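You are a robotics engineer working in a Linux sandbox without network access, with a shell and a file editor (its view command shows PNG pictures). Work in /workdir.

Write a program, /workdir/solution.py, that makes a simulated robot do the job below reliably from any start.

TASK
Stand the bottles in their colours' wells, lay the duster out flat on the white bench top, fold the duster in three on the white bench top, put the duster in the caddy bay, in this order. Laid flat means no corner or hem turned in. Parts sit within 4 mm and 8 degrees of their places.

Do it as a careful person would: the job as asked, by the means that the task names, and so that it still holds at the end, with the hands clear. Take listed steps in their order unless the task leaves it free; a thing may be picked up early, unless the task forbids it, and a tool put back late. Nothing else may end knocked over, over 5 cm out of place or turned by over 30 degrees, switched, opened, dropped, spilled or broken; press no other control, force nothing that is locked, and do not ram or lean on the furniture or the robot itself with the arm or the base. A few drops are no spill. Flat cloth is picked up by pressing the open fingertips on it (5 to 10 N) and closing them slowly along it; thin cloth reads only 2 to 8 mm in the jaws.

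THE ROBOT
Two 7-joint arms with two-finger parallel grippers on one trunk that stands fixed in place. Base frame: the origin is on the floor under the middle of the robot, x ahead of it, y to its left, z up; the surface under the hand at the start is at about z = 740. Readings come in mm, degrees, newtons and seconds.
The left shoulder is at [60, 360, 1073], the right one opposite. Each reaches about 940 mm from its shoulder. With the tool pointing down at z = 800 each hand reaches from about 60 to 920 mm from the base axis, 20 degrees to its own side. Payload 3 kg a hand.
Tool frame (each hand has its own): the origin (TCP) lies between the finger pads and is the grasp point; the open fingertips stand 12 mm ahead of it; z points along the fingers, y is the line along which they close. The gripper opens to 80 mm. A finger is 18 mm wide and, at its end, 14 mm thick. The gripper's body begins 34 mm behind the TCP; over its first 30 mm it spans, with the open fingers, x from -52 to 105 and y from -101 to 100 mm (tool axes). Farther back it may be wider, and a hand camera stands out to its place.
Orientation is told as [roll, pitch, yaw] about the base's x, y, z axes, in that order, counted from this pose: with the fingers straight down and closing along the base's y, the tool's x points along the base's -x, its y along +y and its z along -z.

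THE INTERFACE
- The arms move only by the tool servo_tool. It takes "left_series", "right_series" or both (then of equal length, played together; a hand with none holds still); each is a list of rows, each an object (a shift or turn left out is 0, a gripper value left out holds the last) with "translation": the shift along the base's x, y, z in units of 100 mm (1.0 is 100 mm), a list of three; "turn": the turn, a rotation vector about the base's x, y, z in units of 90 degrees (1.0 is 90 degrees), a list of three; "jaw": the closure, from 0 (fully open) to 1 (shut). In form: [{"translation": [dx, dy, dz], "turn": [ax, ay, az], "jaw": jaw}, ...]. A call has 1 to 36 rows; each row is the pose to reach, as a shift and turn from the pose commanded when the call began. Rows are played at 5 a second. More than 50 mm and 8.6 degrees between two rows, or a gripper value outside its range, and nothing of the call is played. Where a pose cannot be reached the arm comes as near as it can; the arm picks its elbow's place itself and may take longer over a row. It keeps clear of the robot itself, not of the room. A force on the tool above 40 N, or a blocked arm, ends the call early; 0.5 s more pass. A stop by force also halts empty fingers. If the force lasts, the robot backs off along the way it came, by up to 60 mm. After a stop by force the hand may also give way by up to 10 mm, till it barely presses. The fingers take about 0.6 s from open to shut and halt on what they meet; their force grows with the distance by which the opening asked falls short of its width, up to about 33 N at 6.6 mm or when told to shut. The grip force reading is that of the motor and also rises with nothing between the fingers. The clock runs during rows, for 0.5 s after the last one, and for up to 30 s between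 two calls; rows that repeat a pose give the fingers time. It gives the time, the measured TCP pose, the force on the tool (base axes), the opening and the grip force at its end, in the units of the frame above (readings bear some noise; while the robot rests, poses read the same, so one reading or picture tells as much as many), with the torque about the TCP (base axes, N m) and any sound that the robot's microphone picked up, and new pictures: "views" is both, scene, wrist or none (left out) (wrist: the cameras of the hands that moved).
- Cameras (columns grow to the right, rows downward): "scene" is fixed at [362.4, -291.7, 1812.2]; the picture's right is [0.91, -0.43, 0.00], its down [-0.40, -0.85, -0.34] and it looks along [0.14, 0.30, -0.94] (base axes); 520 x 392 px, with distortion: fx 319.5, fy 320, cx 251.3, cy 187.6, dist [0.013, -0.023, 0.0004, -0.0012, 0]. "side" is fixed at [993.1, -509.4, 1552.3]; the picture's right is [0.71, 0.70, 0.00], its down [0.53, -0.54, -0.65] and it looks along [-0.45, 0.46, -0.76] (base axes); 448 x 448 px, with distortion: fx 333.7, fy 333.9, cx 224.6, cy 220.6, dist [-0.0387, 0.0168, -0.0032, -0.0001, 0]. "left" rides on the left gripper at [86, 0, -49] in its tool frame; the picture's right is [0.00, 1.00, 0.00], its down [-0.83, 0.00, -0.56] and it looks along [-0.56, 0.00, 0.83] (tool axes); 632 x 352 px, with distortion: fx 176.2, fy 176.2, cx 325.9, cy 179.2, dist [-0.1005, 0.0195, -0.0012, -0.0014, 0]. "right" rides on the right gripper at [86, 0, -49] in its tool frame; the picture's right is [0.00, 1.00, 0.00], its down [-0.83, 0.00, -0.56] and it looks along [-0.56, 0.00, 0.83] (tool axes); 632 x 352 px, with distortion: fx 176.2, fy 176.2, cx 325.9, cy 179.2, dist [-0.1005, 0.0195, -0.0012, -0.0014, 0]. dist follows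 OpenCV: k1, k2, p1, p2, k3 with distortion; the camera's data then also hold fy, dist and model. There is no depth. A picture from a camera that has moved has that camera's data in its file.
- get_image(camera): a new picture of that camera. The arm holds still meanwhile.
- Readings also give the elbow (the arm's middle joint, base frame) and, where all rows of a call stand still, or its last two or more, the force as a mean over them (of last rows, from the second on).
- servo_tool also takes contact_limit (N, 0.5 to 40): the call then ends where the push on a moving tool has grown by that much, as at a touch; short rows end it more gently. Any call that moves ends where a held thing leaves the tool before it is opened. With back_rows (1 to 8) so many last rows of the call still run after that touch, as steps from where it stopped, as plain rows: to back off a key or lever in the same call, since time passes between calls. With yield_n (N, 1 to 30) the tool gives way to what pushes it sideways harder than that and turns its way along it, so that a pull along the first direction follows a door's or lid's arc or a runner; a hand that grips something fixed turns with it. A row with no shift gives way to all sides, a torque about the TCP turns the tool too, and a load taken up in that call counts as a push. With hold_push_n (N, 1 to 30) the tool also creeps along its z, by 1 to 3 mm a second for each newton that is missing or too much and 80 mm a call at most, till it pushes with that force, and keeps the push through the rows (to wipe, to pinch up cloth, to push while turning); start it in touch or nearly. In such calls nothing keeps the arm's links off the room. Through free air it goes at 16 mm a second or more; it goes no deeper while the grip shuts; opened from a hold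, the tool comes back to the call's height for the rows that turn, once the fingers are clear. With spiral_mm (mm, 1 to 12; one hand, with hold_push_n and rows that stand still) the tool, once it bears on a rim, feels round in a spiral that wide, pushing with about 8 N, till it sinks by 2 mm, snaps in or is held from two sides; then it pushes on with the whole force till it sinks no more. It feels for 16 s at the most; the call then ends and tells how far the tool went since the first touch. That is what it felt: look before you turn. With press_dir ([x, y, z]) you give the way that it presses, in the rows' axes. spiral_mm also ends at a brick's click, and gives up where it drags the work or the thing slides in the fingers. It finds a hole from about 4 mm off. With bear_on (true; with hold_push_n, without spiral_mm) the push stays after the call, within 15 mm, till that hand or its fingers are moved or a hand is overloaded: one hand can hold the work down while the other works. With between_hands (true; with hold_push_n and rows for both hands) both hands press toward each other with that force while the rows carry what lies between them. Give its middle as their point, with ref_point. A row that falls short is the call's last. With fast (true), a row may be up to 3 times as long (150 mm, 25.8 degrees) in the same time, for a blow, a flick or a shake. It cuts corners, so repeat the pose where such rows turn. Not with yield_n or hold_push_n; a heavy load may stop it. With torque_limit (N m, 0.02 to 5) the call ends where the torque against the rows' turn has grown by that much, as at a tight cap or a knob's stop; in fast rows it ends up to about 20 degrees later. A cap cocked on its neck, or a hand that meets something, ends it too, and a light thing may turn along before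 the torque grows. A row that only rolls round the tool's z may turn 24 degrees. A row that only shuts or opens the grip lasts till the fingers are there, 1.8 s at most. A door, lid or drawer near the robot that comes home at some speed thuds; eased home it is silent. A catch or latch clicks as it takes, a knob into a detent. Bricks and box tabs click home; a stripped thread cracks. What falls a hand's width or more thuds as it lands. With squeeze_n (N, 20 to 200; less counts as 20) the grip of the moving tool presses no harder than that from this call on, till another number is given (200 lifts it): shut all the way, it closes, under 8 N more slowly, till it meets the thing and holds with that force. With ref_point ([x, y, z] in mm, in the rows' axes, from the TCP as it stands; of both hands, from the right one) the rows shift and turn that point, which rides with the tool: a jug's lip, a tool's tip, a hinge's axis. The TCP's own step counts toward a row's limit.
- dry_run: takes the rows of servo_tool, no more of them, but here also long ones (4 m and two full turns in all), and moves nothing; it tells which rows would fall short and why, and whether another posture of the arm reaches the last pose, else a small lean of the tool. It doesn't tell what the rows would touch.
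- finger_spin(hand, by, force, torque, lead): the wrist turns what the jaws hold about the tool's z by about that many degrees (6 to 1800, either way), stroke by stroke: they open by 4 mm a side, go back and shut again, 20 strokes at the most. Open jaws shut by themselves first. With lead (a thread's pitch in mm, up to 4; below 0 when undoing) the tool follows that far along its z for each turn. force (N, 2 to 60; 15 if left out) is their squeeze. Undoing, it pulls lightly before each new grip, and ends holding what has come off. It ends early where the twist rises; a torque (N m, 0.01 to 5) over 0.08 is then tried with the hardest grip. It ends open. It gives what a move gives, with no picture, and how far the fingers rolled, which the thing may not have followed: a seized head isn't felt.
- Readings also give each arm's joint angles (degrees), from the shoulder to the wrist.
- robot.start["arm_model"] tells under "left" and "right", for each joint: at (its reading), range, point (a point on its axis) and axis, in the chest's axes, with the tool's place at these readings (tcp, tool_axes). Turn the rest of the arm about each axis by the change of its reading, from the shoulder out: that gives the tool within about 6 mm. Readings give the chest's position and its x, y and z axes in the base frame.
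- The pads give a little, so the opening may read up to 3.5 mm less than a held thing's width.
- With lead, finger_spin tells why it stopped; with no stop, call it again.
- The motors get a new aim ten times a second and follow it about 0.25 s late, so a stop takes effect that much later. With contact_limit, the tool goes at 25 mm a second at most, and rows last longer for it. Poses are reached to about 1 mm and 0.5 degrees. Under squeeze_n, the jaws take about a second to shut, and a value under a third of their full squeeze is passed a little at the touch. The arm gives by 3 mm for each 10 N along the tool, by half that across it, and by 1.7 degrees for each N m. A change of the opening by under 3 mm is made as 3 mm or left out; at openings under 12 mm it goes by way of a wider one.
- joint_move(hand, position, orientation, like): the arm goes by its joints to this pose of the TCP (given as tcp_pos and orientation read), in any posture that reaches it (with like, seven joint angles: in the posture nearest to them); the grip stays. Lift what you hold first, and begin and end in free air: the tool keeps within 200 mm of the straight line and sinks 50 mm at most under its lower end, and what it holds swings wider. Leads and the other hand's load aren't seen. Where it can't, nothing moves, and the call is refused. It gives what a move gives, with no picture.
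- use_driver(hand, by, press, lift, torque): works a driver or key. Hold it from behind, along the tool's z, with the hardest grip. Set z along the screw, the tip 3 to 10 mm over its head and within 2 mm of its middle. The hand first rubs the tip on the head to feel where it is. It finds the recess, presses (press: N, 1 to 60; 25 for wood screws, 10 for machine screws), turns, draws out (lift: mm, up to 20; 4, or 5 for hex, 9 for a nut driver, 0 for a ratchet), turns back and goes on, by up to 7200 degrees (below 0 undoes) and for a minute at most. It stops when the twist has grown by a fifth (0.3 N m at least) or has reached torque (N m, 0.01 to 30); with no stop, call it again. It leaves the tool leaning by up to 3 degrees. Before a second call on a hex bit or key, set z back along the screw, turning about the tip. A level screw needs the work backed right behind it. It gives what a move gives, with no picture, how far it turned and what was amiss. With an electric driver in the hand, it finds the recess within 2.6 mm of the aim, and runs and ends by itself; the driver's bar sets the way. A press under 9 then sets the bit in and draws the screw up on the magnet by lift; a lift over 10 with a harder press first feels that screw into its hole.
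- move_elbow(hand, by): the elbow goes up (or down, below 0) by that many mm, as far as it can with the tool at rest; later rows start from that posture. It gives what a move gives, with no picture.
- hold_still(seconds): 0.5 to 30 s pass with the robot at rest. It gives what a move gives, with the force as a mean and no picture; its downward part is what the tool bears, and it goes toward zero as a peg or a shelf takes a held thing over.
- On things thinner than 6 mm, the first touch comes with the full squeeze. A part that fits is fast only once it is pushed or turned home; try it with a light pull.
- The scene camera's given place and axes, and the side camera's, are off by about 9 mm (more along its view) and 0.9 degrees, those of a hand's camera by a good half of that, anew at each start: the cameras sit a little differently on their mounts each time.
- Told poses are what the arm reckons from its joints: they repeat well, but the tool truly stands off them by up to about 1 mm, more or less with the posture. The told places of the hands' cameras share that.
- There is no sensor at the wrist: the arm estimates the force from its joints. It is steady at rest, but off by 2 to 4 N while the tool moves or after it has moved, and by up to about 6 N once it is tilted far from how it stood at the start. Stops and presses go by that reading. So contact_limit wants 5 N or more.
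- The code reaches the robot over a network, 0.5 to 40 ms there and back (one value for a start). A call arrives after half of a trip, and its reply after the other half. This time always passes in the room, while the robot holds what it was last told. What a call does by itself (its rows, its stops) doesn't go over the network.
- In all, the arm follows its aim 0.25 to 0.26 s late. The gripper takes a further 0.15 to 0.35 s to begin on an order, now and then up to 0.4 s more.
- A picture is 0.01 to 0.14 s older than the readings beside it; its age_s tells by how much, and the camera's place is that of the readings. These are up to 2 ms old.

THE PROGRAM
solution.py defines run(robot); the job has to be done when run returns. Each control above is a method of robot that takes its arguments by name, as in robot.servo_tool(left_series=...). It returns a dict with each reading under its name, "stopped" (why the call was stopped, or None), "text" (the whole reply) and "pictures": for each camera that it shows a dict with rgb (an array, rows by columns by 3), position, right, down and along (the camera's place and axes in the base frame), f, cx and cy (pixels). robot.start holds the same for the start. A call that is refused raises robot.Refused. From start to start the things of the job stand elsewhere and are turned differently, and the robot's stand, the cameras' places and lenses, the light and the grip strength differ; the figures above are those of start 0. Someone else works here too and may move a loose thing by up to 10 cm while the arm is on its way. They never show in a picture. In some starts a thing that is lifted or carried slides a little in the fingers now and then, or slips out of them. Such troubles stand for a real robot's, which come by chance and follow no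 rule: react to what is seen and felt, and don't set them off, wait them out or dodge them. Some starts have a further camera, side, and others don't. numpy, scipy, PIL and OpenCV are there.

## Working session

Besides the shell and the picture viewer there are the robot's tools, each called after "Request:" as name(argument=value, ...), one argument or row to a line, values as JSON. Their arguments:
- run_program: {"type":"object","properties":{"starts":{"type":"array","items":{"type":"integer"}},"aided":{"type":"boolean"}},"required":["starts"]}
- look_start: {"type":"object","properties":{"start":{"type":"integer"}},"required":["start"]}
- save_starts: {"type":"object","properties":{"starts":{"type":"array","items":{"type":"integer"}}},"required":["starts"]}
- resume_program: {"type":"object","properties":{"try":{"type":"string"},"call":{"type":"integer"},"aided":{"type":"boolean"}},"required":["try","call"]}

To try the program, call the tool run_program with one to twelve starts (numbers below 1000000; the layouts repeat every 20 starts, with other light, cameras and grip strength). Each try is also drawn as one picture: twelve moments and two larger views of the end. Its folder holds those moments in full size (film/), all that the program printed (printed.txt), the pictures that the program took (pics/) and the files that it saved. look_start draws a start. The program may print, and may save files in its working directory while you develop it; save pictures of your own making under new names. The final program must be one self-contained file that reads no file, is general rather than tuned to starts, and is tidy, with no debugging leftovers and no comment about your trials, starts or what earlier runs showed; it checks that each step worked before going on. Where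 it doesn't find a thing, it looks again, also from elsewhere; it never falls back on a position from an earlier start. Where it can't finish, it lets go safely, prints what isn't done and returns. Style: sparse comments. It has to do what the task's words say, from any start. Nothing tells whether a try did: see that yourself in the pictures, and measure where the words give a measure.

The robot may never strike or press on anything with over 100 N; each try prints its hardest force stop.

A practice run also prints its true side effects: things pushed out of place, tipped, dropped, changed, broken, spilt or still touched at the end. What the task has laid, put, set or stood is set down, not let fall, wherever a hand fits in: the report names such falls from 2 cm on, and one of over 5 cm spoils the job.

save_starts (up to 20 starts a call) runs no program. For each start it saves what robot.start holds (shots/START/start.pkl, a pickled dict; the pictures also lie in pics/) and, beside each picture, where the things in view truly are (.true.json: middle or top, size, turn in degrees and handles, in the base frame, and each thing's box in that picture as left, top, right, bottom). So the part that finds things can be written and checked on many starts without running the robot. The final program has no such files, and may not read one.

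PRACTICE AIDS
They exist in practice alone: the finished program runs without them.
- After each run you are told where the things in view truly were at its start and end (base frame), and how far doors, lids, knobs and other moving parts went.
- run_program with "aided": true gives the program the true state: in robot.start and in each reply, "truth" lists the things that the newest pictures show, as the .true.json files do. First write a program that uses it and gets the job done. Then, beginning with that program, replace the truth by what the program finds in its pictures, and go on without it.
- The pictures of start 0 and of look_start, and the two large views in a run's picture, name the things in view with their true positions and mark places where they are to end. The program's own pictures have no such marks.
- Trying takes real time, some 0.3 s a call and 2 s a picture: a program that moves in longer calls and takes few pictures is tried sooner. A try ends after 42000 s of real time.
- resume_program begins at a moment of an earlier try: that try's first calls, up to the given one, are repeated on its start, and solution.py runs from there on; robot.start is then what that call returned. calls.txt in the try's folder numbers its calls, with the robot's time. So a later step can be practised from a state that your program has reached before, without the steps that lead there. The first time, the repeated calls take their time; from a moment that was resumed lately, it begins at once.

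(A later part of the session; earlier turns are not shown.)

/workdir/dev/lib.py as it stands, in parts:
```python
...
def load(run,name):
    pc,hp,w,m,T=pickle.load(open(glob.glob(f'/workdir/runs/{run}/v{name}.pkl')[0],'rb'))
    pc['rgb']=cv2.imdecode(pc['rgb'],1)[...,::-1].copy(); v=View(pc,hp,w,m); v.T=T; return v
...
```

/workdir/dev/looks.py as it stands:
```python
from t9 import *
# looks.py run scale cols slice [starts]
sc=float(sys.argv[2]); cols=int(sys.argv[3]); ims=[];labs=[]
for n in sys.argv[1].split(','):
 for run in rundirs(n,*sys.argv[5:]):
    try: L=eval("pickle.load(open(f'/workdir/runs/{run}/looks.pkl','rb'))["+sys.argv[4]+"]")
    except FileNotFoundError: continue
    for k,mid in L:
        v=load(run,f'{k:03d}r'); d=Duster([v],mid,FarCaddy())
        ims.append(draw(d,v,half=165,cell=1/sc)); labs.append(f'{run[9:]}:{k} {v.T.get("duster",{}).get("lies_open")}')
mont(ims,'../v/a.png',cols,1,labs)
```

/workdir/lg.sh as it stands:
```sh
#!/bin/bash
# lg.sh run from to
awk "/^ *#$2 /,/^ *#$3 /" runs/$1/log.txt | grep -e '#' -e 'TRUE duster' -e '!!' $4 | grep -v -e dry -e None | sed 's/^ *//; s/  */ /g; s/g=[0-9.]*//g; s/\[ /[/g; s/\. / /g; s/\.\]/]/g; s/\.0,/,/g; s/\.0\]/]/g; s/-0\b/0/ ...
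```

```bash
cd /workdir && grep -h -v -e 'as much as was asked' runs/030_start44/log.txt | grep -B2 -A1 'stopped' | cut -c1-330 | head -30; echo; grep -h -v -e 'as much as was asked' runs/030_start43/log.txt | grep -B2 -A1 'stopped' | cut -c1-330 | head -30; cd dev; python looks.py 30 1.3 4 ':' 47; cat ../mont.py
```

```text
    #167 t=322.4 r3 [633.7 -35.8 947.4][16. 12. -0.] F[ 0. -2. -1.] w=80.0 q3=5   {'right hand out of reach, approached as far as the arm can': 'row 1 (row 1: the arm would meet the other arm; short by 38.0 mm and 0.0 degrees)'}
    #168 dry {}
    #169 t=325.6 l17 [687.4 113.9 935.1][-35.  -3. -22.] F[-1.  6.  1.] w=30.4 q3=56  stopped in row 9 (left hand): the force on the tool passed its limit at 42 N (the readings are from after the  {'stops so far': '1, the hardest at 42 N', 'stopped in row 9 (left hand)': 'the force on the tool passed its limit at 42 N (the readi
    pinch[{left:[678.3  94.9 754.   13.2   0.    0. ]}]

    set_down[right,<green [ 346.2 -212.4  882.7] ax[0. 0.] q=0.89>]
      #114 t=205.3 r1 [ 344.4 -212.4  881.9][ 0. -0.  0.] F[-1.  1. -2.] w=26.4 q3=53   
      #115 t=207.3 r10 [ 344.8 -212.4  873.9][ 0. -0.  0.] F[-0.  2. -1.] w=26.4 q3=54  stopped in row 8 (right hand): the force on the tool passed its limit at 40 N (the readings are from after the {'stops so far': '1, the hardest at 40 N', 'stopped in row 8 (right hand)': 'the force on the tool passed its limit at 40 N (the re
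      #116 t=208.5 r1 [ 344.8 -212.4  873.9][ 0. -0.  0.] F[-0.  2.  1.] w=54.5 q3=54   {'stops so far': '1, the hardest at 40 N'}
import sys,cv2,numpy as np
def mont(files,out,cols=4,scale=1.0,labels=None):
    ims=[cv2.imread(f) if isinstance(f,str) else f for f in files]
    ims=[cv2.resize(i,None,fx=scale,fy=scale,interpolation=cv2.INTER_AREA if scale<1 else cv2.INTER_CUBIC) for i in ims]
    h=max(i.shape[0] for i in ims);w=max(i.shape[1] for i in ims)
    rows=(len(ims)+cols-1)//cols
    M=np.zeros((rows*h,cols*w,3),np.uint8)
    for k,i in enumerate(ims):
        i=i.copy()
        lab=labels[k] if labels else (files[k][-22:] if isinstance(files[k],str) else str(k))
        cv2.putText(i,lab,(2,12),0,0.4,(255,0,0),1)
        M[k//cols*h:k//cols*h+i.shape[0],k%cols*w:k%cols*w+i.shape[1]]=i
    cv2.imwrite(out,M)
if __name__=='__main__':
    mont(sys.argv[4:],sys.argv[1],int(sys.argv[2]),float(sys.argv[3]))
```

View /workdir/v/a.png

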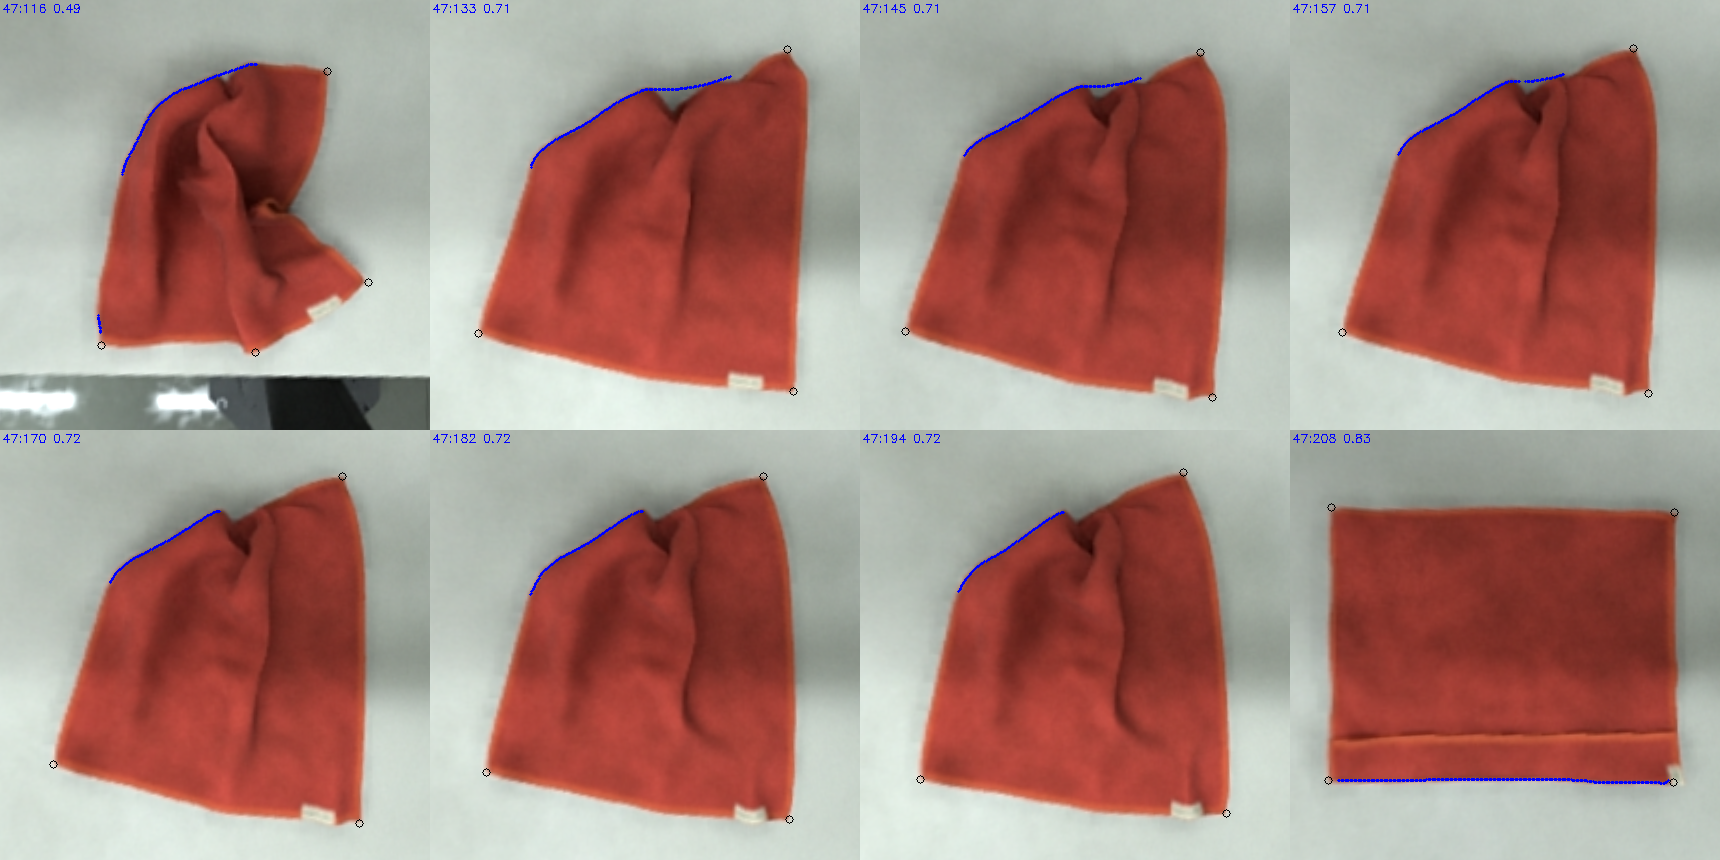

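```bash
cd /workdir && cat runs/030_start44/printed.txt | cut -c1-700; ./lg.sh 030_start44 150 172 "-e take -e drag -e spread" | head -40
```

```text
seated [1, 1, 1, 1] calls 116 real 282
L117 216x208 o=0.50/0.49 nc=3; FLIP !! Retry  in carry:1121 call 124
L131 217x216 o=0.52/0.51 nc=3; FLIP L147 255x239 o=0.83/0.82 nc=4; DRAG L164 253x241 o=0.83/0.81 nc=4; DRAG L179 251x247 o=0.84/0.82 nc=4; FLIP L195 273x227 o=0.80/0.77 nc=4; DRAG L212 263x225 o=0.78/0.74 nc=4; DRAG L229 253x225 o=0.76/0.75 nc=4; DRAG !! Failed the duster could not be laid flat in lay_flat:1221 call 239
failed the duster could not be laid flat
real 775
#150 t=299.6 l3 [685.5 103.9 955.1][-90 0 -35] F[0 0 -1] w=50.5 q3=13 {'left hand out of reach, approached as far as the arm can': 'row 1 (row 1: the arm is stretched; short by 37.0 mm and 0.0 degrees
#152 t=303.9 r19 [649.9 -93.6 900.1][-48 1 5] F[0 -2 0] w=29.5 q3=-7 
#153 t=305.9 r7 [650.4 -104.9 823 ][-85 0 0] F[-1 -2 -1] w=29.5 q3=-13 
#154 t=307.8 r7 [650.2 -104.2 762.5][-85 0 0] F[-1 -2 0] w=29.5 q3=-11 
#155 t=309.5 r6 [651 -103.8 757.3][-85 0 0] F[-1 -3 7] w=29.5 q3=-11 
#156 t=311.0 r1 [651.2 -103.7 757.5][-85 0 0] F[2 -2 7] w=8.5 q3=-11 
#157 t=311.9 r2 [649.9 -104.5 765.2][-85 0 0] F[0 -2 -2] w=8.4 q3=-12 
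#158 t=312.9 r2 [675.4 -115.1 770.3][-85 0 0] F[-1 -1 -1] w=8.4 q3=-12 
#159 t=314.0 r1 [675.4 -115.2 770.1][-85 0 0] F[-1 -1 -1] w=30.4 q3=-12 
#160 t=315.5 r5 [674.7 -114.8 830.3][-85 0 0] F[0 -3 0] w=30.4 q3=-13 
#161 t=316.2 l15 [683.9 104.3 967.3][-90 0 -35] F[-1 2 -1] w=50.5 q3=13 {'left hand out of reach, approached as far as the arm can': 'row 1 (row 1: the arm is stretched; short by 25.0 mm and 0.0 degre
#162 t=316.9 l3 [684 104.3 967.4][-90 0 -35] F[-1 2 -1] w=50.5 q3=13 {'left hand out of reach, approached as far as the arm can': 'row 1 (row 1: the arm is stretched; short by 34.0 mm and 0.0 degrees)
#163 t=320.8 r21 [633.7 -35.4 938.2][16 12 0] F[1 -2 0] w=80.0 q3=5 {'right hand out of reach, approached as far as the arm can': 'row 17 (row 17: the arm would meet the other arm; short by 8.0 mm and
TRUE duster [595, -17, 745] [[455, 85, 742], [543, -117, 742], [672, -131, 747], [664, 104, 747]] 0.81 758.0
can_take[{left:[664,1,[678.3 94.9 754 -166.8 0 0 ]],right:[901,-1,[467.8 70.8 754 4.2 0 0 ]]}]
can_take -> False
drag[[664,901]]
#166 t=321.7 r14 [633.5 -35.9 947.4][16 12 0] F[0 -2 0] w=80.0 q3=5 {'right hand out of reach, approached as far as the arm can': 'row 1 (row 1: the arm would meet the other arm; short by 20.0 mm and 
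#167 t=322.4 r3 [633.7 -35.8 947.4][16 12 0] F[0 -2 -1] w=80.0 q3=5 {'right hand out of reach, approached as far as the arm can': 'row 1 (row 1: the arm would meet the other arm; short by 38.0 mm and 
#169 t=325.6 l17 [687.4 113.9 935.1][-35 -3 -22] F[-1 6 1] w=30.4 q3=56 stopped in row 9 (left hand): the force on the tool passed its limit at 42 N (the readings are from after the {'stops so far': '
#170 t=329.2 l15 [678.6 94.8 760.6][13 0 2] F[-1 0 0] w=30.4 q3=26 {'stops so far': '1, the hardest at 42 N'}
#171 t=330.9 l6 [679.2 94.7 758.4][13 0 2] F[-2 1 8] w=30.4 q3=26 {'stops so far': '1, the hardest at 42 N'}
#172 t=336.4 l1 [679.2 94.3 759.1][13 0 2] F[-2 1 10] w=6.9 q3=25 {'stops so far': '1, the hardest at 42 N'}
```

```bash
cd /workdir && awk '/^ *#106 /,/^ *#135 /' runs/030_start43/log.txt | sed 's/  */ /g' | cut -c1-210 | head -70
```

```text
 #106 t=195.6 r1 [ 343.6 -212.1 874. ][ 0. -0. 0.] F[0. 0. 0.] w=54.5 q3=54 
 #107 t=197.0 r4 [ 343. -212.1 937.9][ 0. -0. 0.] F[ 0. 0. -0.] w=54.5 q3=45 
advance[<green [ 345.1 -212.5 871. ] ax[0. 0.] q=0.00>]
 #108 dry {}
 pick[right,<green [ 345.1 -212.5 871. ] ax[0. 0.] q=0.00>,0,0]
 #109 t=198.5 r4 [ 345.1 -212.4 928. ][ 0. -0. 0.] F[-1. 1. 1.] w=64.4 q3=46 
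 TRUE air freshener bottle [343.0, -212.0, 818.0] 0 
 #110 t=199.3 r1 [ 343.3 -213. 913.6][-0. 0. 0.] F[0. 1. 0.] w=64.4 q3=47 
 #111 t=201.8 r10 [ 343.2 -211.6 871.2][ 0. -0. -0.] F[0. 0. 0.] w=64.4 q3=54 
 #112 t=203.2 r1 [ 342.9 -211.4 871.8][ 0. -0. 0.] F[-0. -0. 2.] w=27.8 q3=54 
 pick -> True
 insert[green]
 free_spot[[ 309.2 -233.4],50,[right],green]
 free_spot -> [ 344. -212.]
 carry[right,green,[ 344. -212.],0]
 route[right,[ 342.9 -211.4],[ 344. -212.],arr(240, 375)]
 route -> [[ 342.9 -211.4] [ 344. -212. ]]
 #113 t=204.5 r3 [ 344.5 -212.1 886.9][ 0. -0. -0.] F[-1. 1. -3.] w=26.4 q3=52 
 TRUE air freshener bottle [345.0, -212.0, 831.0] 0 
 in_hand[right,green]
 in_hand -> <green [ 346.2 -212.4 882.7] ax[0. 0.] q=0.89>
 carry -> <green [ 346.2 -212.4 882.7] ax[0. 0.] q=0.89>
 set_down[right,<green [ 346.2 -212.4 882.7] ax[0. 0.] q=0.89>]
 #114 t=205.3 r1 [ 344.4 -212.4 881.9][ 0. -0. 0.] F[-1. 1. -2.] w=26.4 q3=53 
 #115 t=207.3 r10 [ 344.8 -212.4 873.9][ 0. -0. 0.] F[-0. 2. -1.] w=26.4 q3=54 stopped in row 8 (right hand): the force on the tool passed its limit at 40 N (the readings are from after the {'stops so far': '1,
 #116 t=208.5 r1 [ 344.8 -212.4 873.9][ 0. -0. 0.] F[-0. 2. 1.] w=54.5 q3=54 {'stops so far': '1, the hardest at 40 N'}
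 #117 t=209.8 r4 [ 343.6 -212.2 937.9][ 0. -0. 0.] F[ 0. 2. -1.] w=54.5 q3=45 {'stops so far': '1, the hardest at 40 N'}
advance[<green [ 346.2 -212.4 871. ] ax[0. 0.] q=0.00>]
 #118 dry {}
 pick[right,<green [ 346.2 -212.4 871. ] ax[0. 0.] q=0.00>,0,0]
 #119 t=211.6 r4 [ 346.7 -212.3 928.5][ 0. -0. 0.] F[-1. 0. 0.] w=64.4 q3=46 {'stops so far': '1, the hardest at 40 N'}
 TRUE air freshener bottle [345.0, -212.0, 818.0] 0 
 #120 t=212.3 r1 [ 344.9 -212.5 913.4][0. 0. 0.] F[-1. 0. 0.] w=64.4 q3=48 {'stops so far': '1, the hardest at 40 N'}
 #121 t=214.9 r10 [ 344.3 -212.6 870.9][-0. -0. -0.] F[ 0. 0. -0.] w=64.4 q3=55 {'stops so far': '1, the hardest at 40 N'}
 #122 t=216.3 r1 [ 344.5 -212.6 871.5][-0. -0. 0.] F[0. 2. 2.] w=28.1 q3=54 {'stops so far': '1, the hardest at 40 N'}
 pick -> True
 insert[green]
 free_spot[[ 309.2 -233.4],50,[right],green]
 free_spot -> [ 344. -212.]
 carry[right,green,[ 344. -212.],0]
 route[right,[ 344.5 -212.6],[ 344. -212.],arr(240, 375)]
 route -> [[ 344.5 -212.6] [ 344. -212. ]]
 #123 t=217.5 r3 [ 343.9 -212.9 887. ][ 0. -0. 0.] F[ 0. -0. -4.] w=26.4 q3=52 {'stops so far': '1, the hardest at 40 N'}
 TRUE air freshener bottle [344.0, -213.0, 831.0] 0 
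 in_hand[right,green]
 in_hand -> <green [ 345.8 -212.8 882.4] ax[0. 0.] q=0.88>
 carry -> <green [ 345.8 -212.8 882.4] ax[0. 0.] q=0.88>
 set_down[right,<green [ 345.8 -212.8 882.4] ax[0. 0.] q=0.88>]
 #124 t=218.4 r1 [ 344. -212.9 882.4][ 0. -0. 0.] F[-0. 0. -2.] w=26.4 q3=52 {'stops so far': '1, the hardest at 40 N'}
 #125 t=220.5 r10 [ 343.9 -212.8 874.3][ 0. -0. 0.] F[ 1. -1. -3.] w=26.4 q3=54 stopped in row 8 (right hand): the force on the tool changed by as much as was asked; the commanded pose now l {'stops so far': '1
 #126 t=221.7 r1 [ 344. -212.7 874.1][ 0. -0. 0.] F[ 1. 0. -1.] w=54.5 q3=54 {'stops so far': '1, the hardest at 40 N'}
 #127 t=223.0 r4 [ 343.6 -212.8 937.4][ 0. -0. 0.] F[0. 1. 0.] w=54.5 q3=45 {'stops so far': '1, the hardest at 40 N'}
advance[<green [ 345.8 -212.8 871. ] ax[0. 0.] q=0.00>]
 #128 dry {}
 pick[right,<green [ 345.8 -212.8 871. ] ax[0. 0.] q=0.00>,0,0]
 #129 t=224.7 r4 [ 346.5 -212.6 928.3][ 0. -0. 0.] F[0. 0. 0.] w=64.4 q3=46 {'stops so far': '1, the hardest at 40 N'}
 TRUE air freshener bottle [344.0, -212.0, 818.0] 0 
 #130 t=225.5 r1 [ 343. -212.8 914.6][ 0. 0. -0.] F[-0. 1. 1.] w=64.4 q3=48 {'stops so far': '1, the hardest at 40 N'}
 #131 t=228.1 r10 [ 344.5 -212.1 871. ][0. 0. 0.] F[-0. 1. 1.] w=64.4 q3=53 {'stops so far': '1, the hardest at 40 N'}
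 #132 t=230.2 r1 [ 344.6 -212.5 871.5][0. 0. 0.] F[-1. 2. 5.] w=28.4 q3=53 {'stops so far': '1, the hardest at 40 N'}
 pick -> True
 insert[green]
 free_spot[[ 309.2 -233.4],50,[right],green]
 free_spot -> [ 344. -212.]
 carry[right,green,[ 344. -212.],0]
 route[right,[ 344.6 -212.5],[ 344. -212.],arr(240, 375)]
 route -> [[ 344.6 -212.5] [ 344. -212. ]]
 #133 t=231.4 r3 [ 343.3 -213.2 885.6][0. 0. 0.] F[-0. 0. -2.] w=26.4 q3=52 {'stops so far': '1, the hardest at 40 N'}
 TRUE air freshener bottle [343.0, -213.0, 830.0] 0 
 in_hand[right,green]
```

```bash
cd /workdir && awk '/^ *#44 /,/^ *#95 /' runs/030_start58/log.txt | sed 's/  */ /g' | grep -v -e 'can_swing' -e find_bottle | cut -c1-190 | head -90
```

```text
 #44 t=89.3 r19 [467.6 208.5 927.8][-0. 0. 0.] F[-1. -1. 0.] w=63.6 q3=28 
 TRUE wood polish bottle [469.0, 208.0, 818.0] 0 
 #45 t=90.1 r1 [468.9 208.9 914.6][-0. 0. 0.] F[-1. -1. 0.] w=63.6 q3=28 
 #46 t=92.7 r10 [468.8 209.1 870.4][ 0. 0. -0.] F[-0. -1. -1.] w=63.6 q3=28 
 #47 t=94.3 r1 [469. 209.3 870.8][ 0. 0. -0.] F[-0. -1. -0.] w=29.0 q3=28 
 pick -> True
 insert[yellow]
 free_spot[[ 387.6 -231.3],50,[right],yellow]
 free_spot -> [ 388. -232.]
 carry[right,yellow,[ 388. -232.],0]
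 route[right,[469. 209.3],[ 388. -232.],arr(240, 375)]
 route -> [[ 469. 209.3] [ 540. 60. ] [ 500. -20. ] [ 388. -232. ]]
 #48 t=98.6 r19 [ 387.7 -232.2 886.6][0. 0. 0.] F[ 0. -1. -0.] w=0.0 q3=27 stopped in row 19 (right hand): the held thing left the tool; the commanded pose is now the measured one {'stopped 
 TRUE glass cleaner bottle [540.0, -474.0, 822.0] 0 
 TRUE wood polish bottle [510.0, -216.0, 764.0] 90 
 TRUE caddy [425.0, -401.0, 767.0] 0 
!! Retry in shift:881 call 48
let_go[]
 #49 t=99.9 r1 [ 387.2 -232.3 886.9][ 0. -0. -0.] F[ 0. -1. -1.] w=53.8 q3=27 
 #50 t=101.3 r4 [ 386.9 -232.3 937.6][ 0. -0. -0.] F[-0. -1. -1.] w=53.8 q3=25 
survey[]
 #51 t=102.6 l4 [ 429.6 460.4 1080.1][ 0. -0. 0.] F[-1. -2. -0.] w=54.5 q3=-10 r4 [ 386.6 -231.7 1080.8][ 0. -0. -0.] F[ 1. -1. -1.] w=53.8 q3=19 
 #52 t=104.3 l6 [ 400.1 399.6 1079.9][ 0. 15. 0.] F[ 2. -2. -0.] w=79.9 q3=-4 r6 [ 420.5 -401. 1079.3][-0. 15. -0.] F[-0. -1. -1.] w=79.7 q3=4 
 TRUE wood polish bottle [553.0, -127.0, 763.0] 90 
 #53 t=106.7 l9 [ 470.5 170.4 1079.5][-0. 20. -0.] F[1. 0. 0.] w=79.9 q3=11 r9 [ 470.2 -129.5 1080.1][ 0. 20. 0.] F[ 0. -0. -1.] w=79.7 q3=22 
 #54 t=108.5 l6 [ 559.6 150.4 1080.2][-0. -5. -0.] F[-0. -3. 0.] w=79.9 q3=13 r6 [ 559.8 -149.6 1080.2][-0. -5. -0.] F[-1. -0. 0.] w=79.7 q3=21 
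 #55 t=110.5 l7 [ 639.8 329.9 1079.8][-0. 25. 0.] F[1. 0. 2.] w=79.9 q3=3 r7 [ 620.4 -330.5 1079.8][ 0. 25. 0.] F[ 0. -1. -1.] w=79.7 q3=11 
 follow[[V52r,V53r,V54r,V55r]]
 fit_well[[V52r,V53r,V54r,V55r],red,[ 463.3 -472.8]] -> [ 462.5 -472.5]
 fit_well[[V52r,V53r,V54r,V55r],yellow,[ 386.2 -472.2]] -> [ 385.5 -473.1]
 fit_well[[V52r,V53r,V54r,V55r],green,[ 309.2 -472. ]] -> [ 309. -472.7]
 fit_well[[V52r,V53r,V54r,V55r],blue,[ 540.6 -473.3]] -> [ 538. -471.7]
 follow -> True
 find_leaflet[[V52l,V52r,V53l,V53r,V54l,V54r,V55l,V55r],220.00,<<run_path>.Caddy object at 0x7f4d6ea056] -> [[ 603.4 -291.1] [ 790.7 -337.8] [ 892.3 69.7] [ 705. 116.4]]
advance[<yellow [ 602.6 -151.8 757.8] ax[ 51.1 -25.6] q=0.88>]
 stand_up[<yellow [ 602.6 -151.8 757.8] ax[ 51.1 -25.6] q=0.88>]
 #56 t=126.5 l7 [ 431.2 459.7 1080.2][0. 0. 0.] F[ 0. -1. 0.] w=79.9 q3=-6 
 #57 t=128.8 r9 [ 548.7 -174.1 928.1][-0. 10. -0.] F[-0. -2. -0.] w=75.6 q3=21 
 #58 t=130.6 r6 [547.5 -74.8 927.9][ 0. 10. 0.] F[ 1. -1. -1.] w=75.6 q3=24 
 lay_in_the_open[right,<yellow [ 601.9 -150.4 760. ] ax[ 51.4 -24.8] q=0.85>]
 free_spot[[ 547.2 -124. ],140,[right],yellow]
 free_spot -> [ 496. -124.]
 free_spot[[440.00,0],140,[right],yellow]
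 free_spot -> [ 480. -128.]
 free_spot[[470.00,330],140,[right],yellow]
 free_spot -> [ 492. -124.]
 advance[<red [671.6 403.1 871. ] ax[0. 0.] q=0.82>]
 free_spot[[671.6 403.1],75,[left,right],red]
 free_spot -> [500. 184.]
 relay[<red [671.6 403.1 871. ] ax[0. 0.] q=0.82>,[500. 184.]]
 #59 t=136.1 r12 [ 430.3 -439.2 1080.5][ 0. 0. -0.] F[-1. -1. -1.] w=75.6 q3=-1 
 #60 dry {}
 pick[left,<red [671.6 403.1 871. ] ax[0. 0.] q=0.82>,0,0]
 #61 t=139.2 l10 [671.4 403.1 927.4][0. 0. 0.] F[ 2. -0. -0.] w=64.1 q3=-1 
 #62 t=140.0 l1 [669.8 400.1 915. ][0. 0. 0.] F[-0. -2. 1.] w=64.1 q3=-1 
 #63 t=143.3 l10 [669. 399.7 870.9][0. 0. 0.] F[ 0. -1. -1.] w=64.1 q3=-1 
 #64 t=144.1 l1 [670.1 400.3 870.9][0. 0. 0.] F[ 0. -3. -1.] w=64.1 q3=-1 
 #65 t=145.4 l1 [670.4 400.3 871.7][0. 0. 0.] F[ 2. -2. 1.] w=28.3 q3=-1 
 pick -> True
 carry[left,red,[500. 184.],0]
 route[left,[670.4 400.3],[500. 184.],arr(240, 375)]
 route -> [[670.4 400.3] [620. 340. ] [500. 184. ]]
 #66 t=148.4 l12 [500.3 183.4 886.1][-0. 0. 0.] F[ 0. -1. -2.] w=26.4 q3=8 
 TRUE bath cleaner bottle [501.0, 184.0, 830.0] 0 
 in_hand[left,red]
 in_hand -> <red [500.1 183.4 883.8] ax[0. 0.] q=0.88>
 carry -> <red [500.1 183.4 883.8] ax[0. 0.] q=0.88>
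 set_down[left,<red [500.1 183.4 883.8] ax[0. 0.] q=0.88>]
 #67 t=149.3 l1 [500.2 183.6 880.3][-0. 0. 0.] F[ 0. -1. -3.] w=26.4 q3=8 
 #68 t=151.2 l10 [500.3 183.6 873.9][-0. 0. 0.] F[ 2. -2. -2.] w=26.4 q3=8 stopped in row 7 (left hand): the force on the tool changed by as much as was asked; the commanded pose now li {'st
 #69 t=152.3 l1 [500.4 183.6 874. ][-0. 0. 0.] F[ 2. -2. 0.] w=54.5 q3=8 
 #70 t=153.7 l4 [499.9 184.1 938.2][-0. 0. 0.] F[ 0. -0. 0.] w=54.5 q3=8 
advance[<yellow [ 601.9 -150.4 760. ] ax[ 51.4 -24.8] q=0.85>]
 stand_up[<yellow [ 601.9 -150.4 760. ] ax[ 51.4 -24.8] q=0.85>]
 #71 t=156.2 l10 [ 430.5 460.2 1079.9][ 0. -0. -0.] F[ 1. -2. -1.] w=54.5 q3=-13 
 #72 t=159.7 r11 [ 547. -175.6 928. ][ 0. 10. 0.] F[-1. -2. -0.] w=75.6 q3=17 
 TRUE bath cleaner bottle [501.0, 184.0, 818.0] 0 
 #73 t=161.4 r6 [547.1 -74. 927.8][ 0. 10. 0.] F[-2. -0. -1.] w=75.6 q3=20 
 lay_in_the_open[right,<yellow [ 602.2 -150.6 760.1] ax[ 51.4 -24.9] q=0.85>]
 free_spot[[ 547.4 -124.1],140,[right],yellow]
 free_spot -> [ 496. -124.]
 free_spot[[440.00,0],140,[right],yellow]
 free_spot -> [ 480. -128.]
 free_spot[[470.00,330],140,[right],yellow]
 free_spot -> [ 492. -124.]
 advance[<red [500.1 183.4 871. ] ax[0. 0.] q=0.00>]
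 #74 dry {}
 pick[right,<red [500.1 183.4 871. ] ax[0. 0.] q=0.00>,0,0]
 #75 t=166.2 r10 [500. 183.9 928. ][-0. -0. -0.] F[ 1. -1. -1.] w=63.6 q3=20 
 #76 t=167.0 r1 [501.2 185. 913.7][-0. 0. 0.] F[ 0. -1. -0.] w=63.6 q3=20 
```

```bash
cd /workdir && ls runs/030_start58 | grep -v pkl; ls runs/030_start58/film; python - <<'E'
import pickle,numpy as np
s=pickle.load(open('shots/3/start.pkl','rb'))
m=s['arm_model']['left']
print(m if not isinstance(m,dict) else {k:v for k,v in m.items()})
E
```

```text
calls.txt
film
film.png
log.txt
pics
printed.txt
solution.py
00_0s.png
01_41s.png
02_63s.png
03_100s.png
04_160s.png
05_201s.png
06_281s.png
07_352s.png
08_485s.png
09_668s.png
10_747s.png
11_860s.png
{'at': [3.52, -8.85, -0.86, 129.0, -0.14, 59.88, 2.72], 'range': [[-164.0, 164.0], [-99.0, 99.0], [-164.0, 164.0], [6.0, 174.0], [-164.0, 164.0], [-33.0, 179.0], [-209.0, 119.0]], 'point': [[60.0, 360.0, 0.0], [60.0, 360.0, 0.0], [11.5, 363.0, 312.2], [92.9, 359.2, 324.9], [466.0, 341.5, 203.4], [466.0, 341.5, 203.4], [553.8, 337.3, 96.4]], 'axis': [[0.0, 0.0, -1.0], [0.0614, 0.9981, 0.0], [0.1536, -0.0095, -0.9881], [0.0466, 0.9989, -0.0023], [-0.8638, 0.0415, 0.5022], [0.0479, 0.9989, -0.0001], [0.0004, 0.0001, 1.0]], 'slides': [False, False, False, False, False, False, False], 'tcp': [553.8, 337.3, -3.6], 'tool_axes': [[-1.0, 0.0004, 0.0004], [0.0004, 1.0, -0.0001], [-0.0004, -0.0001, -1.0]]}
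```

View /workdir/runs/030_start58/film.png

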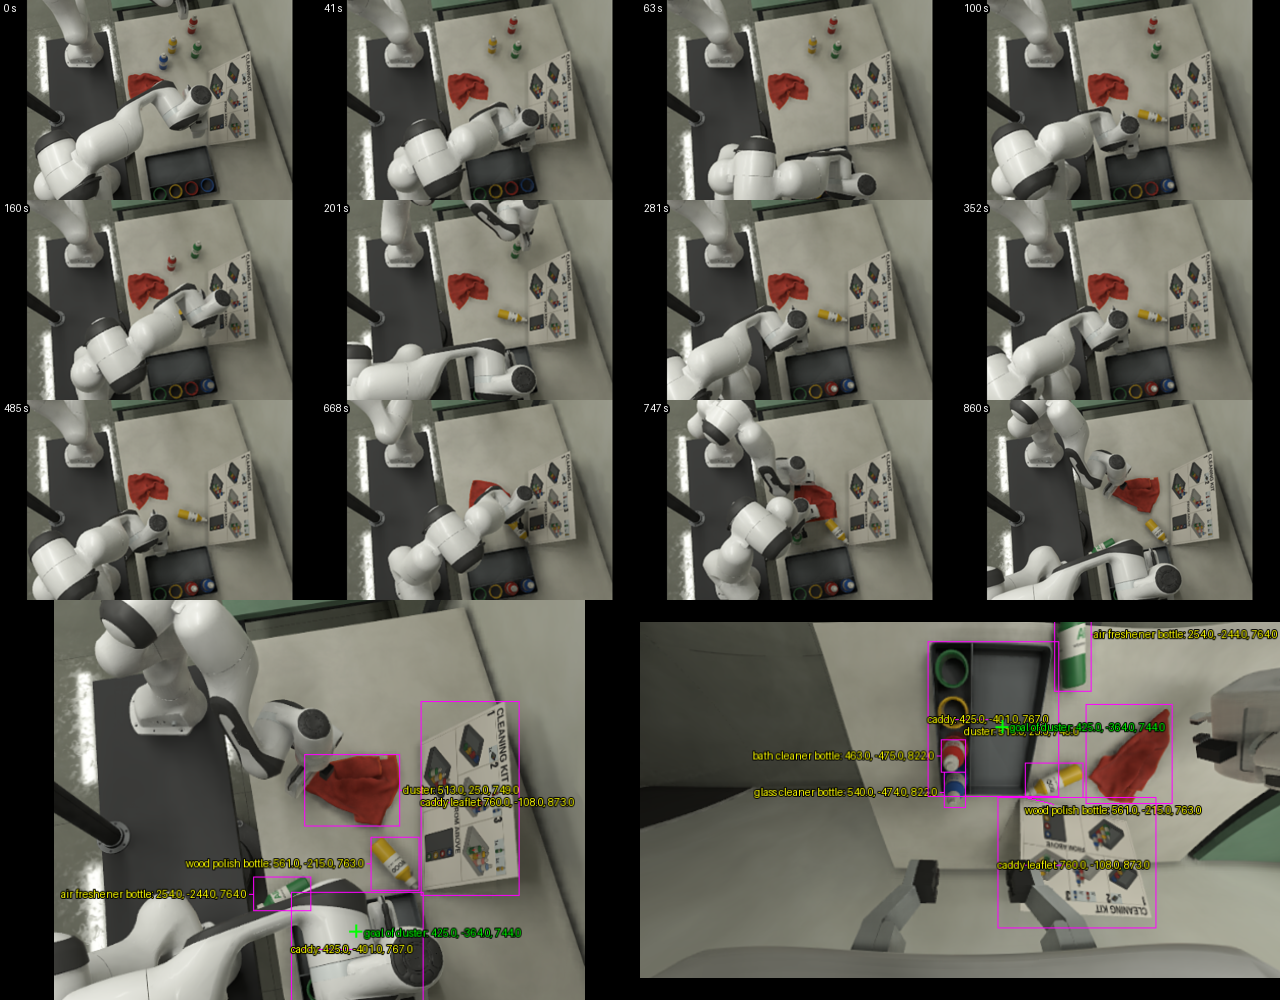

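```bash
cd /workdir && for d in runs/*/; do if [ -f $d/log.txt ]; then awk -v d=$d '/#[0-9]+ t=/{prev2=prev; prev=cur; cur=$0} /left the tool/{gsub(/ +/," ",prev); gsub(/ +/," ",cur); print d; print "  " substr(prev,1,80); print "  " substr(cur,1,105); n=12} n>0&&/TRUE.*bottle/&&!/\] 0 /{gsub(/ +/," "); print "    " $0} {n--}' $d/log.txt; fi; done | cut -c1-130
```

```text
runs/020_start35/
   #26 t=59.5 r14 [ 435.3 -184. 888.3][ 0. -0. 0.] F[0. 2. 4.] w=26.5 g=40.9 {"rig
   #27 t=61.8 r10 [ 436.9 -338. 944.9][0. 0. 0.] F[-0. 0. -0.] w=0.0 g=30.4 stopped in row 9 (right hand): 
     TRUE wood polish bottle [462.0, -277.0, 823.0] 3 
runs/022_start44/
   #134 t=268.6 l1 [447.8 145.4 755.7][-102. -0. 0.] F[-0. -1. 9.] w=3.1 g=3.5 r1 
   #135 t=269.5 l2 [447.5 146.7 764.6][-102. -0. 0.] F[-2. -0. 1.] w=0.0 g=27.2 r2 [469.4 -28.1 764.6][124.
runs/022_start44/
   #146 t=290.1 l1 [450.2 146.3 755.6][-104. -0. 0.] F[-1. -1. 9.] w=3.3 g=5.2 r1 
   #147 t=291.2 l2 [449.8 147.7 764.8][-104. -0. 0.] F[-2. 0. 1.] w=0.0 g=27.3 r2 [463.2 -31.6 764.1][114. 
runs/030_start45/
   #59 t=120.3 r1 [ 462. -183.6 872.4][-0. 0. -0.] F[-1. 0. 2.] w=27.4 q3=19 
   #60 t=121.7 r10 [ 461.4 -183.5 936.2][-0. 0. -0.] F[-1. -1. -0.] w=0.0 q3=19 stopped in row 4 (right han
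runs/030_start45/
   #103 t=238.1 r1 [ 462.5 -184.8 871.2][ 0. 0. -0.] F[-0. 1. 2.] w=28.5 q3=26 
   #104 t=239.7 r10 [ 461.2 -212. 943.3][ 0. -0. 0.] F[-1. 0. -0.] w=0.0 q3=28 stopped in row 5 (right hand
     TRUE air freshener bottle [486.0, -166.0, 820.0] 21 
     TRUE air freshener bottle [542.0, -125.0, 764.0] 90 
runs/030_start48/
   #69 t=140.3 r1 [ 514.4 -238.3 871.1][0. 0. 0.] F[ 0. -0. 3.] w=28.6 q3=17 
   #70 t=142.8 r10 [ 509.4 -384.5 942.4][0. 0. 0.] F[-2. -1. 1.] w=0.0 q3=7 stopped in row 9 (right hand): 
runs/030_start49/
   #57 t=113.6 r1 [423.2 304.4 871.2][-0. -0. 0.] F[ 0. 2. -1.] w=29.1 q3=18 
   #58 t=116.3 r23 [539.9 64.9 887. ][ 0. -0. 0.] F[-1. 2. -0.] w=0.0 q3=17 stopped in row 11 (right hand):
     TRUE wood polish bottle [511.0, 51.0, 763.0] 90 
runs/030_start49/
   #130 t=281.3 r9 [ 359. -441.1 943.2][-0. -0. -0.] F[ 1. 2. -3.] w=29.2 q3=1 
   #131 t=282.6 r5 [ 359.2 -514.5 939.9][ 0. -0. 0.] F[-1. 2. 0.] w=11.4 q3=-6 stopped in row 4 (right hand
runs/030_start49/
   #236 t=520.1 l1 [561.8 96.2 758.1][-169. -0. 0.] F[-1. 1. 8.] w=7.8 q3=-113 r1 
   #237 t=521.2 l2 [561.3 96.9 766.8][-169. -0. 0.] F[ 0. -0. 1.] w=7.8 q3=-112 r2 [413.2 67.5 766.6][2. 0.
runs/030_start58/
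   #47 t=94.3 r1 [469. 209.3 870.8][ 0. 0. -0.] F[-0. -1. -0.] w=29.0 q3=28 
   #48 t=98.6 r19 [ 387.7 -232.2 886.6][0. 0. 0.] F[ 0. -1. -0.] w=0.0 q3=27 stopped in row 19 (right hand)
     TRUE wood polish bottle [510.0, -216.0, 764.0] 90 
     TRUE wood polish bottle [553.0, -127.0, 763.0] 90 
runs/030_start58/
   #446 t=792.1 l17 [ 614.8 104.4 1020.1][-90. 0. -0.] F[ 2. -4. -1.] w=3.6 q3=-2 
   #447 t=793.6 l10 [ 614.5 112.7 1019.7][-90. 0. 0.] F[-0. -1. -1.] w=3.6 q3=-2 r10 [ 614.8 -112.7 1020.3]
     TRUE air freshener bottle [254.0, -244.0, 764.0] 90 
```

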